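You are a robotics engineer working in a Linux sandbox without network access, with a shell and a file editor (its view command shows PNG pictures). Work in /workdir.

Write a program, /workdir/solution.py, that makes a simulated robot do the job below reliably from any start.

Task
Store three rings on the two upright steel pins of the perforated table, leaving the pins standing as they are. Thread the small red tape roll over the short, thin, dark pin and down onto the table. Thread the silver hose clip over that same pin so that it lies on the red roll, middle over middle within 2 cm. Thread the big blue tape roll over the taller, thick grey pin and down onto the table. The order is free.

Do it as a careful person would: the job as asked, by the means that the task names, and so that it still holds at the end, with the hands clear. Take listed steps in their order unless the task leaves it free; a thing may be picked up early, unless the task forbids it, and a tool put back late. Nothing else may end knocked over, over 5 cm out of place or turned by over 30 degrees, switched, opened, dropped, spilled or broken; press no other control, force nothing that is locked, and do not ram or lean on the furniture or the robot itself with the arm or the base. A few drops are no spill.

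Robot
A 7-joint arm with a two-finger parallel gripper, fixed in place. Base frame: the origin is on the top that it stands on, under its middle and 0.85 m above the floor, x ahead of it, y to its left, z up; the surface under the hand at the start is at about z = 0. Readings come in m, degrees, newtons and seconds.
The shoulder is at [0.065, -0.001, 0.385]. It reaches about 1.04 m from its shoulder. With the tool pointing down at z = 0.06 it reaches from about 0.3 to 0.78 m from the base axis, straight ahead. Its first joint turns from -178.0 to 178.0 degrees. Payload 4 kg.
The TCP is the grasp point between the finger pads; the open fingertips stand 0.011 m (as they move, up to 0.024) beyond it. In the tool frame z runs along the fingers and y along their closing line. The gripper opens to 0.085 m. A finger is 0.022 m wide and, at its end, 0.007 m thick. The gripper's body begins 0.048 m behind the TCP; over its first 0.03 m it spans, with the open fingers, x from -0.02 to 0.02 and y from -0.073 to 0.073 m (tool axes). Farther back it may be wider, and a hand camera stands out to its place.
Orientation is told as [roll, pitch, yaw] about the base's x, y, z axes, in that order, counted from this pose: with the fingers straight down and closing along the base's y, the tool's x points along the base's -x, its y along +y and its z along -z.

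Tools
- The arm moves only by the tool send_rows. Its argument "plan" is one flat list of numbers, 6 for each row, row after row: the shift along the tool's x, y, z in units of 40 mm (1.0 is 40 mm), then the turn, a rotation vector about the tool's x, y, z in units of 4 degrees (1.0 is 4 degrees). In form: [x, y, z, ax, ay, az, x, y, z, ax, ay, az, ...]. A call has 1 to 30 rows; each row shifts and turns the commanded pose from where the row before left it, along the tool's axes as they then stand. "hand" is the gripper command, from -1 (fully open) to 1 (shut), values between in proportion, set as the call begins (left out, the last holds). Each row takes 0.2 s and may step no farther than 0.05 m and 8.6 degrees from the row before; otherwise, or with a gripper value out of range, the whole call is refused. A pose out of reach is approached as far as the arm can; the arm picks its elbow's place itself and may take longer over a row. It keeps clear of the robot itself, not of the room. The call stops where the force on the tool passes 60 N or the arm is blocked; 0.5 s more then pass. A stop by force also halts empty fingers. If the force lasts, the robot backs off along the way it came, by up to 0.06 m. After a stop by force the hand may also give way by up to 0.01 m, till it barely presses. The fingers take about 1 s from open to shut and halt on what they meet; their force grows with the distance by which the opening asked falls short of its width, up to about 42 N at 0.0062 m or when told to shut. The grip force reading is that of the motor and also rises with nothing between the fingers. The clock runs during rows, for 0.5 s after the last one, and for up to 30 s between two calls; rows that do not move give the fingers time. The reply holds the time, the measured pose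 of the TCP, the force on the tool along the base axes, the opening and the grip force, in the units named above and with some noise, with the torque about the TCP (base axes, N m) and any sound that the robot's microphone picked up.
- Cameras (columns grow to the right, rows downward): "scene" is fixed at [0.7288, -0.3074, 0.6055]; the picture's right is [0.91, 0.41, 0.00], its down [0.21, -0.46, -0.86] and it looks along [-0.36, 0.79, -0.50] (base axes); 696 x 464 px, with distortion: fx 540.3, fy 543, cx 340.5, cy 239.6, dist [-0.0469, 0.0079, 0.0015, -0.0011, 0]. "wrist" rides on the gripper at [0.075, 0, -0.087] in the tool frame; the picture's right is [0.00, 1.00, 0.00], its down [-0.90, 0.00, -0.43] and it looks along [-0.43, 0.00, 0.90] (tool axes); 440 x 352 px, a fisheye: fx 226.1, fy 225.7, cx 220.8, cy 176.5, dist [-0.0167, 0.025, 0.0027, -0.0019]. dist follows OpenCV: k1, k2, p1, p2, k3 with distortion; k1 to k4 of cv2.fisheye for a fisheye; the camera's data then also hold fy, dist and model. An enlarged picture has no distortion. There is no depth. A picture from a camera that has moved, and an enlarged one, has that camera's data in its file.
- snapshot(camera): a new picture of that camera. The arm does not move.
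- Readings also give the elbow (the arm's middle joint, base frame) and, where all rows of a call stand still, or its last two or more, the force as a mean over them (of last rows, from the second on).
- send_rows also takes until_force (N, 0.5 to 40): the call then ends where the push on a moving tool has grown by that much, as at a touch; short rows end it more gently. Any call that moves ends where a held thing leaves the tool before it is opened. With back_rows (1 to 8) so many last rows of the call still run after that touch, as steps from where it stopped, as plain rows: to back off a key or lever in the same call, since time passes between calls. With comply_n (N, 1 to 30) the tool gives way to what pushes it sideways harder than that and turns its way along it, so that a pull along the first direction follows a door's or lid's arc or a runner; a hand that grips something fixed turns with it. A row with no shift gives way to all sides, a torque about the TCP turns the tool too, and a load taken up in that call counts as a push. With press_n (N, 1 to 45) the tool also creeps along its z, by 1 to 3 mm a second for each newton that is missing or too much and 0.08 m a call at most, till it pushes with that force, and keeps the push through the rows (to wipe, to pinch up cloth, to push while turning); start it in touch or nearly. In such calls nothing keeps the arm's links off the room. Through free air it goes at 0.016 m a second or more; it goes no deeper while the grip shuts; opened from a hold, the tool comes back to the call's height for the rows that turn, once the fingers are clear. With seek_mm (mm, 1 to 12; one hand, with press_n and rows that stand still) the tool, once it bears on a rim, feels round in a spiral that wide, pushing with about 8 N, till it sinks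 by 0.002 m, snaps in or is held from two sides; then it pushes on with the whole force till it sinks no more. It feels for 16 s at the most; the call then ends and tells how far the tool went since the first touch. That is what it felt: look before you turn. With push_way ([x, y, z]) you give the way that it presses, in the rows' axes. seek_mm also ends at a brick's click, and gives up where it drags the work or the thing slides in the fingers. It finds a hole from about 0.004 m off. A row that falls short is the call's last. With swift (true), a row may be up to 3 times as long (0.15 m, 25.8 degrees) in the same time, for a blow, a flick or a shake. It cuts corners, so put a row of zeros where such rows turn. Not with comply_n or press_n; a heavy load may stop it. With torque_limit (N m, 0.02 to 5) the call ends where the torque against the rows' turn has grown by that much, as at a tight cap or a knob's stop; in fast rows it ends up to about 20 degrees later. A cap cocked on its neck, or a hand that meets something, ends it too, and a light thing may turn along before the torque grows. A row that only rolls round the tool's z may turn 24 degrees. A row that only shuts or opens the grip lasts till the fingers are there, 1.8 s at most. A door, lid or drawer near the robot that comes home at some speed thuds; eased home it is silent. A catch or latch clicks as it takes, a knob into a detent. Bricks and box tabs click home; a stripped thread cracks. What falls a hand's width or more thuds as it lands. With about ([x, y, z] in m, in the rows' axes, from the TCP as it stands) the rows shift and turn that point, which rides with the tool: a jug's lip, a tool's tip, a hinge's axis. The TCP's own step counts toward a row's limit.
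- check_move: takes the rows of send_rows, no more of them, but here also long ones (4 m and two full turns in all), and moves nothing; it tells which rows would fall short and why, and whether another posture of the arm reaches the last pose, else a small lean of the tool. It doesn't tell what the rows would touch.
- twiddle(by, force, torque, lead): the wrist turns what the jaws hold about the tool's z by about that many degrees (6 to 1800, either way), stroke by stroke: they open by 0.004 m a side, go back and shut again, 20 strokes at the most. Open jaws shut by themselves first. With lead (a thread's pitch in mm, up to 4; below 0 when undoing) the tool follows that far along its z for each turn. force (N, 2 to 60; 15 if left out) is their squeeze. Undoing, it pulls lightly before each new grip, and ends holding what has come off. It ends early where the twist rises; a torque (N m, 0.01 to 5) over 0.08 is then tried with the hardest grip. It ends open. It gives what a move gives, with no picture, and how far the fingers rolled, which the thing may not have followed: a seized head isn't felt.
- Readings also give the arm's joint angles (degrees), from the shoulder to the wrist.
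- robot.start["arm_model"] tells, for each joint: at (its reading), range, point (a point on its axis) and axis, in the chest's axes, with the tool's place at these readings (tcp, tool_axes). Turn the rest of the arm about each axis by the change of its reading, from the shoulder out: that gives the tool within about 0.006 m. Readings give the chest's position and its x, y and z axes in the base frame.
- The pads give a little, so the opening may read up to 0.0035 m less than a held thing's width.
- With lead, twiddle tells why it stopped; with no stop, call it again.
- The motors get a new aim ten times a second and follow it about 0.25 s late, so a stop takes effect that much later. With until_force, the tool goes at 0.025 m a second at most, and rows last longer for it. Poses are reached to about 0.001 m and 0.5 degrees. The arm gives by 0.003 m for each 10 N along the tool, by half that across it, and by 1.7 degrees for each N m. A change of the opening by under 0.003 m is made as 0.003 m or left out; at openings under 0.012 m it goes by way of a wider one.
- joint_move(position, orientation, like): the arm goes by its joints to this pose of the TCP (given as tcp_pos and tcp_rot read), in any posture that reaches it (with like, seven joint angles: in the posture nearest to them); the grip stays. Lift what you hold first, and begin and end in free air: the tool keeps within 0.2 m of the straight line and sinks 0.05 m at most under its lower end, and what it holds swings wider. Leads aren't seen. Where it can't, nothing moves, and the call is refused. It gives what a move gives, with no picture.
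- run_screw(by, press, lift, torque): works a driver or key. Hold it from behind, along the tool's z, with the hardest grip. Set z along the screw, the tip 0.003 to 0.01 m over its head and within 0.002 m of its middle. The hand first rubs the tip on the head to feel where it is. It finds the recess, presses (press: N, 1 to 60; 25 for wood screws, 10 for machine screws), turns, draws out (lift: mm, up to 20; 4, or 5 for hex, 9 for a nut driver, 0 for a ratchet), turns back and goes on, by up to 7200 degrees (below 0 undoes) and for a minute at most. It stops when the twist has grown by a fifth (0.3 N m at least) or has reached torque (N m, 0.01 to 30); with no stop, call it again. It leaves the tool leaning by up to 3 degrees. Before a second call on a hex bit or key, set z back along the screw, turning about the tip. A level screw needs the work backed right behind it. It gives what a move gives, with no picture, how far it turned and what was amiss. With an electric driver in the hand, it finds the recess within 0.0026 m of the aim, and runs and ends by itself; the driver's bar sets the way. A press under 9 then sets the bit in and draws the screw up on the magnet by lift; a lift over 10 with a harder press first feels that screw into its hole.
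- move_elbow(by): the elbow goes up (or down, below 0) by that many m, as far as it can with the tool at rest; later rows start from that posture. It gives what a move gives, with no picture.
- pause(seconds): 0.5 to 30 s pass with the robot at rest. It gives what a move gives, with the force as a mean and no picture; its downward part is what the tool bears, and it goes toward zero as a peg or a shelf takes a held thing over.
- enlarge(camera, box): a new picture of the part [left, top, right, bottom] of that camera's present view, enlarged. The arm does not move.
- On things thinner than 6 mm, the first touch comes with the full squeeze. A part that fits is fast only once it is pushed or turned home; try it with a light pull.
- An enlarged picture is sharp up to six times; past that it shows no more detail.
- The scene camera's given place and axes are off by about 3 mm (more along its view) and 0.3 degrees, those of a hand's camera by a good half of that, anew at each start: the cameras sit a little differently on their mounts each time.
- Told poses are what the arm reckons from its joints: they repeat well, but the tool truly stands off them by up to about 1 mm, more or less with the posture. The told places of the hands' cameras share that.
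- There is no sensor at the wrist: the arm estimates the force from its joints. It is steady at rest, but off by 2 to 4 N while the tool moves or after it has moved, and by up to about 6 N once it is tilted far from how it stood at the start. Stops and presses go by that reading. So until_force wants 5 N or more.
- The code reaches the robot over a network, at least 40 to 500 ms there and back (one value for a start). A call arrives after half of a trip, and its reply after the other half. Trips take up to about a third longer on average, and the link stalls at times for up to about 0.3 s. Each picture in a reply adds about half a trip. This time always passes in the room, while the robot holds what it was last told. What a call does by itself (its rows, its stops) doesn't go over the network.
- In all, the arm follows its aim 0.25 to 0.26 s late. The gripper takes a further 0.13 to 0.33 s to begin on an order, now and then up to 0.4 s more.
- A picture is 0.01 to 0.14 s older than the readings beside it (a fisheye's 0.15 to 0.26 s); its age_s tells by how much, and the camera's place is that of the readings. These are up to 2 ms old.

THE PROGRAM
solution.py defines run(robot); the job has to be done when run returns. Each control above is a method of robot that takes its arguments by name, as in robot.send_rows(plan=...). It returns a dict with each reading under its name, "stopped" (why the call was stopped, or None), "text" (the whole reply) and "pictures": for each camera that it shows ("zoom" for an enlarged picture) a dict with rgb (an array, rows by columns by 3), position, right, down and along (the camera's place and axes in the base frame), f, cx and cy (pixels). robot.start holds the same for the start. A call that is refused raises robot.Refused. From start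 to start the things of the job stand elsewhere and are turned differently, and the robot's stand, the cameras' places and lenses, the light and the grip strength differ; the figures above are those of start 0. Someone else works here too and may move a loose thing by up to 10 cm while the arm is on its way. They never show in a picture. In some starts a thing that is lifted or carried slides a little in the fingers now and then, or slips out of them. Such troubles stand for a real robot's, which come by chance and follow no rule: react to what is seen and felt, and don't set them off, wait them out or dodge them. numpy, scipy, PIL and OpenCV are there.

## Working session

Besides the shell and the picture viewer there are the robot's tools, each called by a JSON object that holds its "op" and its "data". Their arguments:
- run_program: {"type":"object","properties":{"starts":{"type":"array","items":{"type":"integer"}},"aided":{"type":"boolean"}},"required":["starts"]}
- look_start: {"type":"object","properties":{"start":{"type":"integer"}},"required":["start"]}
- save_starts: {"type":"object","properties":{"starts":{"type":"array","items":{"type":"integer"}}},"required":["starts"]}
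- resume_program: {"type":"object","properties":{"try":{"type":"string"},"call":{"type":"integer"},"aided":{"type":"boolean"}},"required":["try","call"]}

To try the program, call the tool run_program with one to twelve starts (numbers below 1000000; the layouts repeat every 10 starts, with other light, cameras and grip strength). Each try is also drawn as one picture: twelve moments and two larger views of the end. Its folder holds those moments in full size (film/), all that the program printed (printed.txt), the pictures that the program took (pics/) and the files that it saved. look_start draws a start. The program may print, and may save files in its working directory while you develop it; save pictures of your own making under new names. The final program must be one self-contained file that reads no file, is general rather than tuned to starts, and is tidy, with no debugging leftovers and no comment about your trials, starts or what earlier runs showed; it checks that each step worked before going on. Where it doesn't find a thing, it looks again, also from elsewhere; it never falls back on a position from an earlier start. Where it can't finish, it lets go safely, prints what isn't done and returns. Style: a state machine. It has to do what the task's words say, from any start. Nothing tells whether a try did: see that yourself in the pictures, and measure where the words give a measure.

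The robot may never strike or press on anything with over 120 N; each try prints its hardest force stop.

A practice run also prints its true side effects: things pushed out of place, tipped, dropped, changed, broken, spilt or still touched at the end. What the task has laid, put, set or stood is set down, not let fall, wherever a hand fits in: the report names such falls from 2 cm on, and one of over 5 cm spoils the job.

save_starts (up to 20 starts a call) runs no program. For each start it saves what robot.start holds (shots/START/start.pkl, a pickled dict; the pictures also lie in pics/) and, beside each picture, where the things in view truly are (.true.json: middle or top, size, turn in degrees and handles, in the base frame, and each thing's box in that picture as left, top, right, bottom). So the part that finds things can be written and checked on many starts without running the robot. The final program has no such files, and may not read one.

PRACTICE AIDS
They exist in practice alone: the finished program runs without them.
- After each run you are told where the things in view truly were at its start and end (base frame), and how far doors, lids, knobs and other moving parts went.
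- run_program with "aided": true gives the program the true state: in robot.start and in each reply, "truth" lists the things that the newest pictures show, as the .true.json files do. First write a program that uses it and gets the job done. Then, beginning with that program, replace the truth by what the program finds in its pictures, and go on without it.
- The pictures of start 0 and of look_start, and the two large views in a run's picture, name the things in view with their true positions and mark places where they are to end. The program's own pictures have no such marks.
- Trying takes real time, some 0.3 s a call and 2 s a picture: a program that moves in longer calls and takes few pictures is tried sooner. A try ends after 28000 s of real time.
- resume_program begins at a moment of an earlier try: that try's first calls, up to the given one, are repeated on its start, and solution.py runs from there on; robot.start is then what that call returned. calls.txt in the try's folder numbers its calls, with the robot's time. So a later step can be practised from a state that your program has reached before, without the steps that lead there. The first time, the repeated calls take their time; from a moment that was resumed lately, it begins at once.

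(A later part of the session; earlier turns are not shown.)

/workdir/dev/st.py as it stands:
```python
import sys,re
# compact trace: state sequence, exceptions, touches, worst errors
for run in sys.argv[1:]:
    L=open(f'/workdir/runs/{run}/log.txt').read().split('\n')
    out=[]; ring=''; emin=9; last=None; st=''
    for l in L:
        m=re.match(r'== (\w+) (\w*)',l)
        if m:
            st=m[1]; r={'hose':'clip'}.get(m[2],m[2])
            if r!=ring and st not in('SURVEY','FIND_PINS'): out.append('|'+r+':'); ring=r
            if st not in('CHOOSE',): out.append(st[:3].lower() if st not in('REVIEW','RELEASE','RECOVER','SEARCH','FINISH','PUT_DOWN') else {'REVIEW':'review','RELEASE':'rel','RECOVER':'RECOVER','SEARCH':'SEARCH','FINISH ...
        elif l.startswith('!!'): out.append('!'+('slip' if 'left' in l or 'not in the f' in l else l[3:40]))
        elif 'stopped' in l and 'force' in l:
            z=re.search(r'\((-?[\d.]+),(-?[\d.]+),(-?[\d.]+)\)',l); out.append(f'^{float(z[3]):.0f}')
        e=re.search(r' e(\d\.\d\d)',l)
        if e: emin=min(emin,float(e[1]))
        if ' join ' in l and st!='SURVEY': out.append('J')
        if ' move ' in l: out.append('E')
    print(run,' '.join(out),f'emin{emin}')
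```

```bash
cd /workdir && ls runs | tail -20 && wc -l src/*.py && python3 dev/st.py 014_start46 014_start47 | cut -c1-220
```

```text
012_start30
012_start31
012_start32
012_start33
012_start34
012_start35
012_start36
012_start37
012_start38
012_start39
012_start40
012_start41
013_start32
013_start37
014_start42
014_start43
014_start44
014_start45
014_start46
014_start47
  153 src/a_head.py
  218 src/b_vision.py
   63 src/c_map.py
  308 src/d_plan.py
  104 src/e_arm.py
  471 src/f_job.py
   70 src/z_dev.py
   22 src/z_stress.py
 1409 total
014_start46 sur fin |red: loc rea gri car !INJECT 45 !slip RECOVER loc rea gri car !INJECT 5 !slip RECOVER loc |clip: loc rea gri car !INJECT 13 !slip RECOVER loc SEARCH rea gri car !INJECT 19 !slip RECOVER loc rea |blue
014_start47 sur fin |red: loc rea gri car !INJECT 30 !slip RECOVER loc rea gri car !INJECT 12 !slip RECOVER loc |clip: loc rea gri car !INJECT 8 !slip RECOVER loc SEARCH E E J E E E E !Refused it found no way there; noth
```

```bash
cd /workdir && cat src/a_head.py src/b_vision.py
```

```text
"""Store two tape rolls and a hose clip on the upright pins of a perforated table.

The wrist camera finds the pins and rings by their circular rims and maps whatever else
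stands on the table. A state machine then picks each ring, measures how it sits in the
fingers, threads it down its pin until it bears, and inspects the result.

Lengths are in metres and angles in degrees, in the base frame unless said otherwise.
"""
from contextlib import suppress
from dataclasses import dataclass, replace
from enum import Enum, auto
from functools import cached_property
from itertools import combinations_with_replacement, product

import cv2
import numpy as np
from scipy import ndimage
from scipy.spatial.transform import Rotation

UP = np.array([0.0, 0.0, 1.0])
LEVEL = np.eye(2, 3)   # the base's x and y axes


# ------------------------------------------------------------------ the things of the job

@dataclass(frozen=True)
class Shape:
    """An upright cylinder: a pin, or a ring if it has a bore."""
    name: str
    radius: float
    bore: float
    height: float
    rims: tuple          # radii of the circles that show on its top face
    tint: tuple = None   # weights of red, green and blue that single out its colour

    def lowest(self, top, axis):
        """The height of its lowest point, given the middle of its top face and its axis."""
        return (top[..., 2] - self.height * axis[..., 2]
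                - self.radius * np.hypot(axis[..., 0], axis[..., 1]))


RED = Shape("red tape roll", 0.031, 0.0175, 0.019, (0.0175, 0.0205, 0.031), (1.0, -1.0, 0.0))
BLUE = Shape("blue tape roll", 0.056, 0.0384, 0.025, (0.0384, 0.0414, 0.056), (-1.0, 0.0, 1.0))
CLIP = Shape("hose clip", 0.0209, 0.0203, 0.010, (0.0203, 0.0209))
SHORT_PIN = Shape("short pin", 0.0125, 0.0, 0.040, (0.0122,))
TALL_PIN = Shape("tall pin", 0.020, 0.0, 0.075, (0.0197,))

PINS = (TALL_PIN, SHORT_PIN)
PIN_OF = {RED: SHORT_PIN, CLIP: SHORT_PIN, BLUE: TALL_PIN}
STACK = {RED: (RED, SHORT_PIN), CLIP: (CLIP, RED, SHORT_PIN), BLUE: (BLUE, TALL_PIN)}
SEAT_HEIGHT = {RED: 0.0, CLIP: RED.height, BLUE: 0.0}
HOUSING_REACH = 0.030    # from the clip's middle to the far side of its screw housing


@dataclass(frozen=True)
class Sighting:
    """Where a shape is: the middle of its top face and its axis."""
    top: np.ndarray
    axis: np.ndarray
    score: float = 0.0
    housing: np.ndarray = None   # unit vector towards the clip's screw housing

    @property
    def tilt(self):
        return np.degrees(np.arccos(np.clip(self.axis[2], -1, 1)))


# ------------------------------------------------------------------------------- geometry

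def unit(vector):
    return vector / np.linalg.norm(vector, axis=-1, keepdims=True)


def direction(azimuth):
    """Level unit vector(s) at the given azimuth(s)."""
    angle = np.radians(azimuth)
    return np.stack([np.cos(angle), np.sin(angle), np.zeros_like(angle)], -1)


def around(axes, count):
    """So many unit vectors, evenly spread around each axis."""
    first = unit(np.cross(axes, [0.0, 1.0, 0.0]))
    frames = np.stack([first, np.cross(axes, first)], -2)
    return direction(np.arange(count) * 360 / count)[:, :2] @ frames


def azimuth_of(vector):
    return np.degrees(np.arctan2(vector[1], vector[0]))


def wrap(angle):
    return (angle + 180) % 360 - 180


def level_distance(a, b):
    return np.hypot(a[..., 0] - b[..., 0], a[..., 1] - b[..., 1])


def at_height(point, z):
    return np.array([point[0], point[1], z])


def turn(axis, angle):
    return Rotation.from_euler(axis, angle, degrees=True).as_matrix()


def swing(start, end):
    """The least rotation that takes one unit vector to another."""
    return Rotation.align_vectors([end], [start])[0].as_matrix()


def attitude(heading, lean):
    """Tool axes with the camera towards `heading` and the fingers leaning that way."""
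    return turn("z", heading) @ turn("y", -lean) @ np.diag([1.0, -1.0, -1.0])


@dataclass(frozen=True)
class Pose:
    """The TCP and the tool's axes (as columns)."""
    position: np.ndarray
    axes: np.ndarray

    @property
    def heading(self):
        return wrap(azimuth_of(self.axes[:, 1]) + 90)

    def shifted(self, shift):
        return Pose(self.position + shift, self.axes)

    def raised_to(self, z):
        return Pose(at_height(self.position, max(z, self.position[2])), self.axes)

    def to_base(self, points):
        return self.position + points @ self.axes.T

    def to_tool(self, points):
        return (points - self.position) @ self.axes

    def difference(self, other):
        """The distance and the angle between two poses."""
        return (np.linalg.norm(other.position - self.position),
                np.degrees(Rotation.from_matrix(self.axes.T @ other.axes).magnitude()))

    def towards(self, goal, fractions):
        """Poses on the straight way to `goal`, turning with the camera away from the base."""
        start, end = (azimuth_of(p.position) + wrap(p.heading - azimuth_of(p.position))
                      for p in (self, goal))
        first, last = turn("z", -start) @ self.axes, turn("z", -end) @ goal.axes
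        rest = Rotation.from_matrix(first.T @ last).as_rotvec()
        return [Pose(self.position + s * (goal.position - self.position),
                     turn("z", start + s * (end - start)) @ first
                     @ Rotation.from_rotvec(s * rest).as_matrix()) for s in fractions]


# --------------------------------------------------------------------------------- vision

SURE = 0.6            # least outline score of a sighting that is believed
HIGHEST_REST = 0.030  # a loose ring lies on the table or on something about as low as a roll


def edge_field(rgb, faintest):
    """Edge direction at each pixel as (cos, sin) of twice its normal's angle.

    The vector has length one on a clean edge or line of either polarity, and fades where
    the relative slope of brightness falls under `faintest`.
    """
    image = np.sqrt(rgb.astype(np.float32) + 4)
    image = cv2.GaussianBlur(image / np.median(image[::4, ::4]), (0, 0), 0.7)
    gx, gy = cv2.Scharr(image, -1, 1, 0) / 32, cv2.Scharr(image, -1, 0, 1) / 32
    mean = np.full((1, 3), 1 / 3, np.float32)
    xx, yy, xy = (cv2.transform(product, mean) for product in (gx * gx, gy * gy, gx * gy))
    tensor = cv2.GaussianBlur(np.dstack([xx - yy, 2 * xy, xx + yy]), (0, 0), 0.8)
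    return tensor[..., :2] / (tensor[..., 2:] + faintest ** 2)


def tint_share(shape, rgb):
    """How clearly (0 to 1) each pixel has the shape's colour."""
    rgb = rgb.astype(np.float32)
    return np.clip(rgb @ np.float32(shape.tint) / (rgb.max(-1) + 10) * 6 - 1.3, 0, 1)


class View:
    """A picture of the wrist camera, whole (fisheye) or enlarged (pinhole)."""

    def __init__(self, picture, tool_axes, mount_error=np.zeros(3)):
        self.rgb = np.ascontiguousarray(picture["rgb"])
        self.tool_axes = tool_axes
        self.position = np.array(picture["position"]) + tool_axes @ mount_error
        self.axes = np.array([picture["right"], picture["down"], picture["along"]]).T
        self.focal = np.array([picture["f"], picture.get("fy", picture["f"])])
        self.centre = np.array([picture["cx"], picture["cy"]])
        self.fisheye = picture["dist"] if picture.get("model") == "fisheye" else None

    @property
    def size(self):
        return np.array(self.rgb.shape[1::-1])

    def project(self, points):
        local = np.float32(points - self.position) @ np.float32(self.axes)
        x, y, z = local[..., 0], local[..., 1], local[..., 2]
        if self.fisheye is None:
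            scale = 1 / np.maximum(z, 1e-3)
        else:
            off_axis = np.hypot(x, y) + 1e-9
            angle = np.arctan2(off_axis, z)
            series = np.float32([*self.fisheye[::-1], 1])
            scale = angle * np.polyval(series, angle ** 2) / off_axis
        return np.dstack([np.float32(f) * v * scale + np.float32(c) for f, v, c
                          in zip(self.focal, (x, y), self.centre)]).reshape(*z.shape, 2)

    def covers(self, pixels):
        u, v = pixels[..., 0], pixels[..., 1]
        return (u >= 0) & (v >= 0) & (u <= self.size[0] - 1) & (v <= self.size[1] - 1)

    def colours(self, points):
        """The picture's colour at a 2-D array of points, and which of them are in view."""
        pixels = self.project(points)
        rgb = cv2.remap(self.rgb, pixels, None, cv2.INTER_CUBIC, borderMode=cv2.BORDER_REPLICATE)
        return rgb, self.covers(pixels)


def level_grid(low, high, step, z):
    x, y = np.meshgrid(np.arange(low[0], high[0], step), np.arange(low[1], high[1], step),
                       indexing="ij")
    return np.dstack([x, y, np.full_like(x, z)])


def rim_map(shape, view, grid, step):
    """How well the shape's top face fits the view, for each middle on a level grid."""
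    rgb, seen = view.colours(grid)
    field = edge_field(rgb, 0.007) * seen[..., None]
    half = int(shape.radius / step) + 2
    a, b = np.meshgrid(*[np.arange(-half, half + 1) * step] * 2)
    radius, angle = np.hypot(a, b), 2 * np.arctan2(b, a)
    rims = [np.maximum(0, step - abs(radius - rim)) for rim in shape.rims]
    weight = np.mean([rim / rim.sum() for rim in rims], 0)
    score = (cv2.filter2D(field[..., 0], -1, weight * np.cos(angle))
             + cv2.filter2D(field[..., 1], -1, weight * np.sin(angle)))
    if shape.tint:
        face = (radius > shape.rims[1]) & (radius < shape.radius)
        colour = cv2.filter2D(tint_share(shape, rgb) * seen, -1, face / face.sum())
        score = (score + 1) / 2 * np.sqrt(np.maximum(colour, 0))
    return score, seen


def candidates(shape, views, low, high, taken, count, z=0.0, step=0.00125):
    """The likeliest places of a shape that stands at height z, best first.

    `taken` lists (point, radius) of other things: it can be neither there nor be seen there.
    """
    grid = level_grid(low, high, step, z + shape.height)
    total, votes = np.zeros(grid.shape[:2]), np.zeros(grid.shape[:2])
    for view in views:
        rows, columns = np.nonzero(view.covers(view.project(grid[::8, ::8])))
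        if len(rows) > 50:
            part = np.s_[8 * rows.min():8 * rows.max() + 8, 8 * columns.min():8 * columns.max() + 8]
            score, seen = rim_map(shape, view, grid[part], step)
            for point, radius in taken:
                ray = point - view.position
                behind = point + ray * (z + shape.height - point[2]) / ray[2]
                seen &= level_distance(grid[part], behind) > radius
            total[part] += cv2.dilate(score, np.ones((3, 3))) * seen
            votes[part] += seen
    total /= votes + 0.5
    for point, radius in taken:
        total[level_distance(grid, point) < radius] = 0
    found = []
    while len(found) < count and total.max() > 0.2:
        best = grid[np.unravel_index(total.argmax(), total.shape)]
        found.append(Sighting(best, UP, total.max()))
        total[level_distance(grid, best) < shape.radius + 0.01] = 0
    return found


def outline_support(shape, view, field, tops, axes):
    """Mean agreement of the picture's edges with the shape's visible rims, for many poses."""
    outward = around(axes, 48)
    circles = [(rim, 0.0, 0) for rim in shape.rims] + [(shape.radius, shape.height, 1)]
    if shape.bore:
        circles.append((shape.bore, shape.height, -1))
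    total, weights = 0, 0
    for radius, depth, facing in circles:
        points = (tops - depth * axes)[:, None] + radius * outward
        pixels = view.project(points)
        step = np.roll(pixels, 1, 1) - np.roll(pixels, -1, 1)
        du, dv = step[..., 0], step[..., 1]
        edge = cv2.remap(field, pixels, None, cv2.INTER_LINEAR)
        agreement = ((edge[..., 0] * (dv * dv - du * du) - edge[..., 1] * 2 * du * dv)
                     / (du * du + dv * dv + 1e-9))
        weight = np.ones_like(agreement)
        if facing:
            weight *= 0.5 * (facing * np.einsum("ijk,ijk->ij", view.position - points, outward) > 0)
        total, weights = total + (agreement * weight).sum(1), weights + weight.sum(1)
    return total / weights


def fit(shape, view, guess, shifts, tips=(), samples=3000):
    """Refine a sighting by a shrinking random search for the best outline near a guess.

    `shifts` and `tips` are the vectors by which its top and its axis may well be off.
    """
    random = np.random.default_rng(0)
    field = edge_field(view.rgb, 0.004)
    blur = 0.0016 * view.focal[0] / np.linalg.norm(guess.top - view.position)
    shifts, tips = np.reshape(shifts, (-1, 3)), np.reshape(tips, (-1, 3))
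    sight = unit(guess.top - view.position)
    visible = np.linalg.norm(shifts - 0.75 * np.outer(shifts @ sight, sight), axis=1)
    jitter = np.minimum(1, np.r_[0.0015 / visible, 0.12 / np.linalg.norm(tips, axis=1)])
    crowd = np.vstack([0 * jitter, random.normal(size=(samples, len(jitter)))])
    for scale in 0.8 ** np.arange(14):
        blurred = cv2.GaussianBlur(field, (0, 0), max(blur * scale, 0.8))
        tops = guess.top + crowd[:, :len(shifts)] @ shifts
        axes = unit(guess.axis + crowd[:, len(shifts):] @ tips)
        scores = outline_support(shape, view, blurred, tops, axes)
        scores -= 25 * np.maximum(0, -0.001 - shape.lowest(tops, axes))   # not inside the table
        order = np.argsort(0.004 * (crowd ** 2).sum(1) - scores)[:30]
        parents = crowd[order]
        children = np.repeat(parents, 15, 0)
        crowd = np.vstack([parents, children + random.normal(size=children.shape) * jitter * scale])
    best = order[0]
    return Sighting(tops[best], axes[best], scores[best])


def with_housing(view, clip):
    """Add the side on which the clip's shiny screw housing stands out from its band.

    A circle with plain red all around it is no clip but the core of the red roll.
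    """
    outward = around(clip.axis, 120)
    radii = np.linspace(CLIP.radius + 0.002, HOUSING_REACH, 24)[:, None]
    rgb, _ = view.colours(clip.top - 0.003 * clip.axis + outward[:, None] * radii)
    grey = rgb.min(2).astype(float)
    shine = np.minimum(np.maximum(grey / np.median(grey) - 1.1, 0).mean(1), 0.25)
    shine, red = ndimage.gaussian_filter1d([shine, tint_share(RED, rgb).mean(1)], 6, mode="wrap")
    return replace(clip, housing=outward[shine.argmax()], score=clip.score * (red.min() < 0.5))


def recognise(shape, view, guess, slack, taken):
    """Find a shape within `slack` of a guess: level, unless it clearly fits better otherwise."""
    def attempt(*arguments):
        seen = fit(shape, view, *arguments)
        if (shape.lowest(seen.top, seen.axis) > HIGHEST_REST
                or any(level_distance(seen.top, point) < radius for point, radius in taken)):
            return replace(seen, score=0.0)
        return with_housing(view, seen) if shape is CLIP else seen

    reach = shape.radius + slack + 0.01
    foot = SEAT_HEIGHT.get(shape, 0.0) * (guess.top[2] - shape.height > 0.01)
    starts = candidates(shape, [view], guess.top - reach, guess.top + reach, taken, 1, foot, 0.0006)
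    starts.append(guess)
    best = attempt(Sighting(at_height(starts[0].top, foot + shape.height), UP), 0.002 * LEVEL)
    if shape.bore and best.score < 0.8:
        needed = best.score + 0.08
        for start in starts:
            shifts = [*0.006 * LEVEL, 0.012 * unit(start.top - view.position)]
            loose = attempt(start, shifts, 0.35 * LEVEL, 10000)
            if loose.score > needed:
                best, needed = loose, loose.score
    return best


def recognise_held(ring, view, guess):
    """Find a ring in the fingers: it can slide between the pads and pivot about their line."""
    x, y, z = view.tool_axes.T
    pivot = np.cross(guess.axis, y)
    best = fit(ring, view, guess, [0.003 * x, 0.001 * y, 0.003 * z], [0.1 * pivot, 0.02 * y])
    if best.score < SURE:
        loose = fit(ring, view, guess, [0.007 * x, 0.002 * y, 0.007 * z], [0.35 * pivot, 0.06 * y], 10000)
        if loose.score > best.score + 0.08:
            return loose
    return best
```

```bash
cd /workdir && cat src/c_map.py src/d_plan.py
```

```text
def mount_error(looks):
    """Solve for the wrist camera's offset on its mount from sightings of the pins.

    `looks` lists (pin, view, sighting). Returns the offset along the tool's axes, the
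    pins' places and the largest disagreement that remains.
    """
    rows = [np.eye(3, 3 + 2 * len(PINS)) * 0.2]
    values = [np.zeros(3)]
    for pin, view, sighting in looks:
        ray = sighting.top - view.position
        onto_level = np.eye(2, 3) - np.outer(ray[:2] / ray[2], UP)
        place = np.eye(2, 2 * len(PINS), 2 * PINS.index(pin))
        rows.append(np.hstack([-onto_level @ view.tool_axes, place]))
        values.append(sighting.top[:2])
    rows, values = np.vstack(rows), np.concatenate(values)
    solution = np.linalg.lstsq(rows, values, rcond=None)[0]
    places = {pin: at_height(xy, pin.height) for pin, xy in zip(PINS, solution[3:].reshape(-1, 2))}
    return solution[:3], places, np.abs(rows @ solution - values)[3:].max()


def height_map(views, low, high, cell):
    """Heights of what stands on the table, by plane-sweep stereo; zero where nothing shows.

    Each fisheye view is redrawn as if it looked straight down and is matched against its
    nearest neighbours level by level. A height counts where two views find it.
    """
    span, pitch, levels = 1.3, 0.008, np.arange(0, 0.32, 0.004)
    rays = level_grid((-span, -span), (span, span), pitch, -1.0)
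    brightest = np.max([view.rgb.max(2) for view in views], 0)
    past_fingers = cv2.erode(np.float32(brightest > 0.45 * np.median(brightest)), np.ones((9, 9)))

    def texture(view):
        grey = np.float32(view.rgb).mean(2)
        grey = cv2.GaussianBlur(np.sqrt(grey / np.median(grey)), (0, 0), 0.7)
        pixels = view.project(view.position + rays)
        grey, seen = (cv2.remap(image, pixels, None, cv2.INTER_LINEAR) for image in (grey, past_fingers))
        detail = grey - cv2.GaussianBlur(grey, (0, 0), 2)
        contrast = np.sqrt(cv2.GaussianBlur(detail ** 2, (0, 0), 2.5) + 0.02 ** 2)
        return detail * cv2.erode(seen, np.ones((5, 5))) / contrast

    def match(view, other, z):
        scale = (view.position[2] - z) / (other.position[2] - z)
        shift = ((view.position - other.position) / (other.position[2] - z) + span * (1 - scale)) / pitch
        warped = cv2.warpAffine(textures[other], np.array([[scale, 0, shift[1]], [0, scale, shift[0]]]),
                                rays.shape[:2], flags=cv2.INTER_LINEAR | cv2.WARP_INVERSE_MAP)
        return cv2.blur(textures[view] * warped, (9, 9))

    textures = {view: texture(view) for view in views}
    maps = np.zeros((len(views), *level_grid(low, high, cell, 0).shape[:2]))
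    for view, heights in zip(views, maps):
        nearest = sorted(views, key=lambda other: np.linalg.norm(other.position - view.position))[1:5]
        scores = []
        for z in levels:
            a, b, c, d = (match(view, other, z) for other in nearest)
            scores.append(np.max([a + b, c + d, np.maximum(a, b) + np.maximum(c, d)], 0) / 2)
        best, z = np.max(scores, 0), levels[np.argmax(scores, 0)]
        sure = best > np.maximum(0.45, np.max(scores[:3], 0) + 0.2)
        points = view.position + rays[sure] * (view.position[2] - z[sure, None])
        cells = np.rint((points[:, :2] - low) / cell).astype(int)
        inside = ((cells >= 0) & (cells < heights.shape)).all(1)
        np.maximum.at(heights, tuple(cells[inside].T), points[inside, 2])
    return ndimage.rank_filter(np.sort(maps, 0)[-2], -4, size=3)

# ------------------------------------------------------------------- the hand and the room

FULL_GAP = 0.085
PAD_WIDTH = 0.022
RELEASE_SLACK = {RED: 0.010, CLIP: 0.010, BLUE: 0.005}   # how much the fingers open to let go


def fingertip(gap):
    """How far the fingertips stand beyond the TCP; they swing forward as they shut."""
    return np.sqrt(0.0575 ** 2 - (gap / 2 - 0.0055) ** 2) - 0.033


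def hand_spheres(gap):
    """The hand as spheres (x, y, z, radius) in the tool frame."""
    tip, pad = fingertip(gap), gap / 2
    finger = np.array([
        (0.011, pad, tip), (0.011, pad + 0.008, tip), (0.011, pad + 0.015, tip - 0.008),
        (0.0135, pad + 0.016, tip - 0.030), (0.0135, pad + 0.033, tip - 0.044),
        (0.0135, pad + 0.034, tip - 0.055), (0.008, pad + 0.036, tip - 0.057),
        (0.008, 0.066 + 0.08 * gap, -0.066 - 0.15 * gap), (0.02, 0.04, -0.09)])
    edge = np.vstack([np.linspace(a, b, 4, endpoint=False) for a, b in zip(finger, finger[1:])])
    skin = np.vstack([edge * (x, y, 1) for x in (-1, 0, 1) for y in (-1, 1)])
    body = [(0, 0, z, 0.042) for z in np.arange(-0.10, -0.2, -0.02)]
    back_box = [(-0.048, y, z, 0.016) for y in (-0.01, 0.01) for z in (-0.08, -0.10, -0.12)]
    camera = [(0.08, 0, -0.10, 0.027)] + [(0.06, y, -0.14, 0.03) for y in (-0.025, 0.025)]
    return np.vstack([np.c_[skin, np.zeros(len(skin))], body, back_box, camera])


@dataclass(frozen=True)
class Hold:
    """How a ring sits in the fingers: its top middle and axis in the tool frame."""
    ring: Shape
    top: np.ndarray
    axis: np.ndarray
    gap: float

    @classmethod
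    def planned(cls, ring, lean, side, width, tip_height):
        """A grip `width` wide with the fingertips `tip_height` over the ring's foot.

        With `side` zero the fingers span the ring, else they pinch its wall on that side.
        """
        axes = attitude(0, lean)
        depth = ring.height - tip_height
        low_corner = axes @ (-PAD_WIDTH / 2, 0, fingertip(width))
        ahead = -0.002 if side else np.interp(lean, (0, 10, 25, 45), (0.011, 0.008, 0.0045, 0.002))
        top = low_corner + (ahead, side * (ring.radius - width / 2), depth)
        return cls(ring, top @ axes, UP @ axes, width)

    @cached_property
    def level_axes(self):
        axes = attitude(0, 0)
        return swing(axes @ self.axis, UP) @ axes

    @cached_property
    def spheres(self):
        """The ring's wall as spheres in the tool frame."""
        size = min(0.009, self.ring.height / 2)
        reach = HOUSING_REACH if self.ring is CLIP else self.ring.radius
        centres = self.top - (self.ring.height - size) * self.axis + (reach - size) * around(self.axis, 36)
        return np.c_[centres, np.full(len(centres), size)]

    @cached_property
    def pin_room(self):
        """The widest margin that the pin can have in the bore, and its offset from the middle there.

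        The offset is for heading zero. It keeps a finger that reaches into the bore off the pin.
        """
        ring, pin = self.ring, PIN_OF[self.ring]
        hand = np.vstack([hand_spheres(self.gap), hand_spheres(self.gap + RELEASE_SLACK[ring])])
        centres = self.pose(UP * (SEAT_HEIGHT[ring] + ring.height), 0).to_base(hand[:, :3])
        low = centres[:, 2] - hand[:, 3] < pin.height + 0.002
        offsets = level_grid((-0.018, -0.018), (0.0185, 0.0185), 0.001, 0).reshape(-1, 3)
        to_hand = (level_distance(offsets[:, None], centres[low]) - hand[low, 3]).min(1, initial=1)
        margins = np.minimum(to_hand, ring.bore - np.linalg.norm(offsets, axis=1)) - pin.radius
        return margins.max(), offsets[margins.argmax()]

    def pose_on_pin(self, pin_top, foot, heading):
        """The tool pose that holds the ring level around a pin's axis, with its foot at a height."""
        middle = pin_top - turn("z", heading) @ self.pin_room[1]
        return self.pose(at_height(middle, foot + self.ring.height), heading)

    def pose(self, top, heading, axis=UP):
        """The tool pose that puts the ring's top middle at `top`, along `axis`."""
        axes = turn("z", heading) @ self.level_axes
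        if axis is not UP:
            axes = swing(UP, axis) @ axes
        return Pose(top - axes @ self.top, axes)

    def sighting(self, pose):
        return Sighting(pose.to_base(self.top), pose.axes @ self.axis)


class Room:
    """What is known to stand on the table, and how near the robot comes to it."""
    CELL = 0.005

    def __init__(self, arm_model, chest):
        joints = np.array(arm_model["point"]) + chest
        self.shoulder = at_height(joints[0], joints[1, 2])
        self.upper_arm = np.linalg.norm(joints[3] - joints[1])
        self.forearm = np.linalg.norm(joints[5] - joints[3])
        self.hand_length = np.linalg.norm(np.add(arm_model["tcp"], chest) - joints[5])
        self.things = {}
        self.berths = []         # where rings have lain on the bare table
        self.failed_poses = []   # to be avoided from now on
        self.corner = self.distances = None

    def bearing(self, point):
        return azimuth_of(point - self.shoulder)

    def twist(self, pose):
        """How far the tool is turned from heading straight away from the shoulder."""
        return wrap(pose.heading - self.bearing(pose.position))

    def set_clutter(self, heights, low):
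        """Keep the distance from all in a height map that is not a thing of the job."""
        grid = level_grid(low, low + self.CELL * (np.array(heights.shape) - 0.5), self.CELL, 0)
        for shape, sighting in self.things.items():
            own = (level_distance(grid, sighting.top) < shape.radius + 0.025) & (heights < shape.height + 0.025)
            heights = heights * ~own
        free = heights[..., None] <= np.arange(0, 0.42, self.CELL)
        self.corner = at_height(low, 0)
        self.distances = np.float32(ndimage.distance_transform_edt(free)) * self.CELL

    def cylinders(self, ignore):
        """(middle of the top, radius, bore) of each known obstacle."""
        for shape, seen in self.things.items():
            if shape not in ignore:
                yield seen.top + UP * shape.radius * np.sin(np.radians(seen.tilt)), shape.radius, shape.bore
                if shape is CLIP and seen.housing is not None:
                    yield seen.top + 0.019 * seen.housing, 0.014, 0

    def clearance(self, centres, radii=0.0, ignore=()):
        """The least distance from some spheres to any obstacle."""
        least = 0.1
        if self.distances is not None:
            cells = ((centres - self.corner) / self.CELL).T
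            distances = ndimage.map_coordinates(self.distances, cells, order=1, mode="nearest")
            least = min(least, (np.where(distances > 0, distances, -1e-3) - radii).min())
        for top, radius, bore in self.cylinders(ignore):
            off_axis = level_distance(centres, top)
            beside = np.maximum(off_axis - radius, bore - off_axis if bore else -1)
            above = centres[:, 2] - top[2]
            outside = np.hypot(np.maximum(beside, 0), np.maximum(above, 0))
            least = min(least, (np.where(outside > 0, outside, np.maximum(beside, above)) - radii).min())
        return least

    def wrist_and_elbow(self, pose):
        """The arm's outer joints with the elbow up, and how much reach it has to spare."""
        wrist = pose.position - self.hand_length * pose.axes[:, 2]
        span = np.linalg.norm(wrist - self.shoulder)
        out = (wrist - self.shoulder) / span
        along = (span ** 2 + self.upper_arm ** 2 - self.forearm ** 2) / (2 * span)
        rise = np.sqrt(max(self.upper_arm ** 2 - along ** 2, 0))
        elbow = self.shoulder + along * out + rise * unit(UP - out * out[2])
        return wrist, elbow, min(self.upper_arm + self.forearm - span, span - 0.28)

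    def robot_clearance(self, pose, spheres, ignore=()):
        """Clearance of the hand (given as spheres) and, with a margin, of the arm behind it."""
        wrist, elbow, _ = self.wrist_and_elbow(pose)
        links = np.vstack([np.linspace(pose.to_base(UP * -0.2), wrist, 5), np.linspace(wrist, elbow, 6)])
        radii = np.r_[spheres[:, 3], np.linspace(0.055, 0.075, 5), np.linspace(0.075, 0.11, 6)]
        return self.clearance(np.vstack([pose.to_base(spheres[:, :3]), links]), radii, ignore)

    def cost(self, pose, spheres, ignore=(), floor=0.0):
        """How awkward a pose is; infinite if it is out of reach or collides."""
        wrist, elbow, spare = self.wrist_and_elbow(pose)
        lowest = (pose.to_base(spheres[:, :3])[:, 2] - spheres[:, 3]).min()
        if spare < 0.008 or lowest < floor:
            return np.inf
        clearance = self.robot_clearance(pose, spheres, ignore)
        if clearance <= 0:
            return np.inf
        # The wrist works well when it is bent inwards or sideways, not straight or backwards.
        side = direction(self.bearing(wrist) + 90)
        inwards = np.cross(side, unit(wrist - elbow))
        bend = np.hypot(max(inwards @ pose.axes[:, 2], 0), side @ pose.axes[:, 2])
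        failures = sum(np.exp(-np.sum((pose.axes - failed.axes) ** 2) / 0.4) for failed in self.failed_poses
                       if np.linalg.norm(pose.position - failed.position) < 0.025)
        return (8 * np.exp(-clearance / 0.006) + 8 * np.exp(-spare / 0.012)
                + 2 * np.exp(-(bend / 0.32) ** 2) + (self.twist(pose) / 110) ** 2 + 5 * failures)


# ------------------------------------------------------------------------------- planning

TWISTS = np.arange(-90, 91, 10)
LEANS = {RED: range(0, 46, 5), CLIP: range(0, 46, 5), BLUE: (40, 45, 50)}
IDEAL_LEAN = {RED: 10, CLIP: 10, BLUE: 45}
TIP_HEIGHT = {RED: 0.003, CLIP: 0.0015, BLUE: 0.007}
GRIP_WIDTH = {RED: 0.062, CLIP: 0.042, BLUE: 0.021}
APPROACH_GAP = {RED: 0.080, CLIP: 0.064, BLUE: 0.043}


def cheapest(options):
    """The choice with the least finite cost among (cost, choice) pairs, or None."""
    cost, choice = min(options, key=lambda option: option[0], default=(np.inf, None))
    return choice if np.isfinite(cost) else None


def threading_costs(room, hold):
    """The cost of setting the held ring down on its pin with each of the twists."""
    ring, pin = hold.ring, PIN_OF[hold.ring]
    pin_top = room.things[pin].top
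    hand = np.vstack([hand_spheres(hold.gap), hand_spheres(hold.gap + RELEASE_SLACK[ring])])
    margin = hold.pin_room[0]
    costs = np.full(len(TWISTS), 10 * np.exp(-margin / 0.003) if margin > 0.001 else np.inf)
    for i, heading in enumerate(room.bearing(pin_top) + TWISTS):
        pose = hold.pose_on_pin(pin_top, SEAT_HEIGHT[ring], heading)
        wall = room.clearance(pose.to_base(hold.spheres[:, :3]), hold.spheres[:, 3], STACK[ring])
        costs[i] += room.cost(pose, hand, STACK[ring], SEAT_HEIGHT[ring] - 0.005)
        costs[i] += 4 * np.exp(-wall / 0.006) if wall > -0.001 else np.inf
    return costs


def turning_costs(twist):
    """The cost of turning the hand from one twist to each of the twists."""
    return abs(TWISTS - wrap(twist)) / 120


def plan_threading(room, hold, pose):
    """The best heading for threading the ring that is now held at `pose`, or None."""
    costs = threading_costs(room, hold) + turning_costs(pose.heading - room.bearing(hold.sighting(pose).top))
    return cheapest(zip(costs, room.bearing(room.things[PIN_OF[hold.ring]].top) + TWISTS))


def housing_grip(sighting, heading):
    """Cost and width of a grip across the clip, given where its screw housing lies."""
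    off_line = abs(wrap(2 * (azimuth_of(sighting.housing) - heading - 90))) / 2
    cost = np.interp(off_line, [0, 12, 25, 50, 65, 90], [2.5, 2.5, 5, 5, 0.3, 0])
    return cost, off_line < 55


def plan_grip(room, ring, threaded=True):
    """The best way to take a ring, as (hold, tool pose), or None if there is none."""
    seen = room.things[ring]
    axis = seen.axis if seen.tilt > 6 else UP
    best_cost, best = np.inf, None
    for lean, side, extra in product(LEANS[ring], (-1, 1) if ring is BLUE else (0,), (0, 0.003)):
        hold = Hold.planned(ring, lean, side, GRIP_WIDTH[ring], TIP_HEIGHT[ring] + extra)
        base_cost = ((lean - IDEAL_LEAN[ring]) / 25) ** 2 + 1000 * extra
        if base_cost >= best_cost:
            continue
        onward = threading_costs(room, hold) if threaded else np.zeros(len(TWISTS))
        hand = np.vstack([hand_spheres(hold.gap), hand_spheres(APPROACH_GAP[ring])])
        for twist in TWISTS:
            heading, top = room.bearing(seen.top) + twist, seen.top
            cost = base_cost + (onward + turning_costs(twist)).min()
            if cost >= best_cost:
                continue
            if ring is CLIP:
                awkward, on_housing = housing_grip(seen, heading)
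                across = direction(heading + 90)
                cost += awkward
                top = top + on_housing * 0.0035 * np.sign(across @ seen.housing) * across
            pose = hold.pose(top, heading, axis)
            cost += room.cost(pose, hand, (ring,), 0.0005)
            if cost < best_cost:
                best_cost, best = cost, (hold, pose)
    return best


def plan_put_down(room, hold, near):
    """The tool pose that lays the held ring on a free spot, or None.

    The spots lie between the places where rings have been seen on the bare table.
    """
    hand = hand_spheres(hold.gap + RELEASE_SLACK[hold.ring])
    options = []
    for a, b in combinations_with_replacement(room.berths[:6], 2):
        for spot in np.linspace(a, b, int(level_distance(a, b) / 0.03) + 1):
            top = at_height(spot, hold.ring.height)
            space = min(level_distance(top, seen.top) - shape.radius - hold.ring.radius - 0.045 * (shape in PINS)
                        for shape, seen in room.things.items() if shape is not hold.ring)
            for twist in (-40, 0, 40) if space > 0.02 else ():
                pose = hold.pose(top, room.bearing(top) + twist)
                cost = room.cost(pose, hand, (hold.ring,), -0.008) + 5 * np.exp(-space / 0.03)
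                options.append((cost + 5 * level_distance(top, near), pose))
    return cheapest(options)


def plan_route(room, start, goal, hand, hold):
    """Waypoints of a low and short clear way between two poses, or None.

    A held ring goes around other things rather than over them, in case it slips.
    """
    spheres, ignore = (np.vstack([hand, hold.spheres]), (hold.ring,)) if hold else (hand, ())
    across = direction(azimuth_of(goal.position - start.position) + 90)
    levels = np.arange(min(start.position[2], goal.position[2], 0.45), 0.46, 0.01)
    best_cost, best = np.inf, None
    for cost, z, aside in sorted((z + 0.4 * abs(aside), z, aside)
                                 for z, aside in product(levels, (0, 0.05, -0.05, 0.10, -0.10))):
        if cost >= best_cost:
            break
        first, last = start.raised_to(z), goal.raised_to(z)
        bend = [first.towards(last, [0.5])[0].shifted(aside * across)] if aside else []
        corners = [first, *bend, last]
        poses = [pose for a, b in zip(corners, corners[1:]) for pose in a.towards(b, np.linspace(0, 1, 14))]
        if all(room.wrist_and_elbow(pose)[2] > 0.004 and room.robot_clearance(pose, spheres, ignore) > 0.008
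               for pose in poses):
            if hold:
                shadows = [pose.to_base(hold.spheres[:, :3]) * (1, 1, 0) + UP * 0.008 for pose in poses]
                cost += 0.15 * np.mean([room.clearance(shadow, 0, STACK[hold.ring]) < 0.008
                                        for shadow in shadows])
            if cost < best_cost:
                best_cost, best = cost, [*corners, goal]
    return best
```

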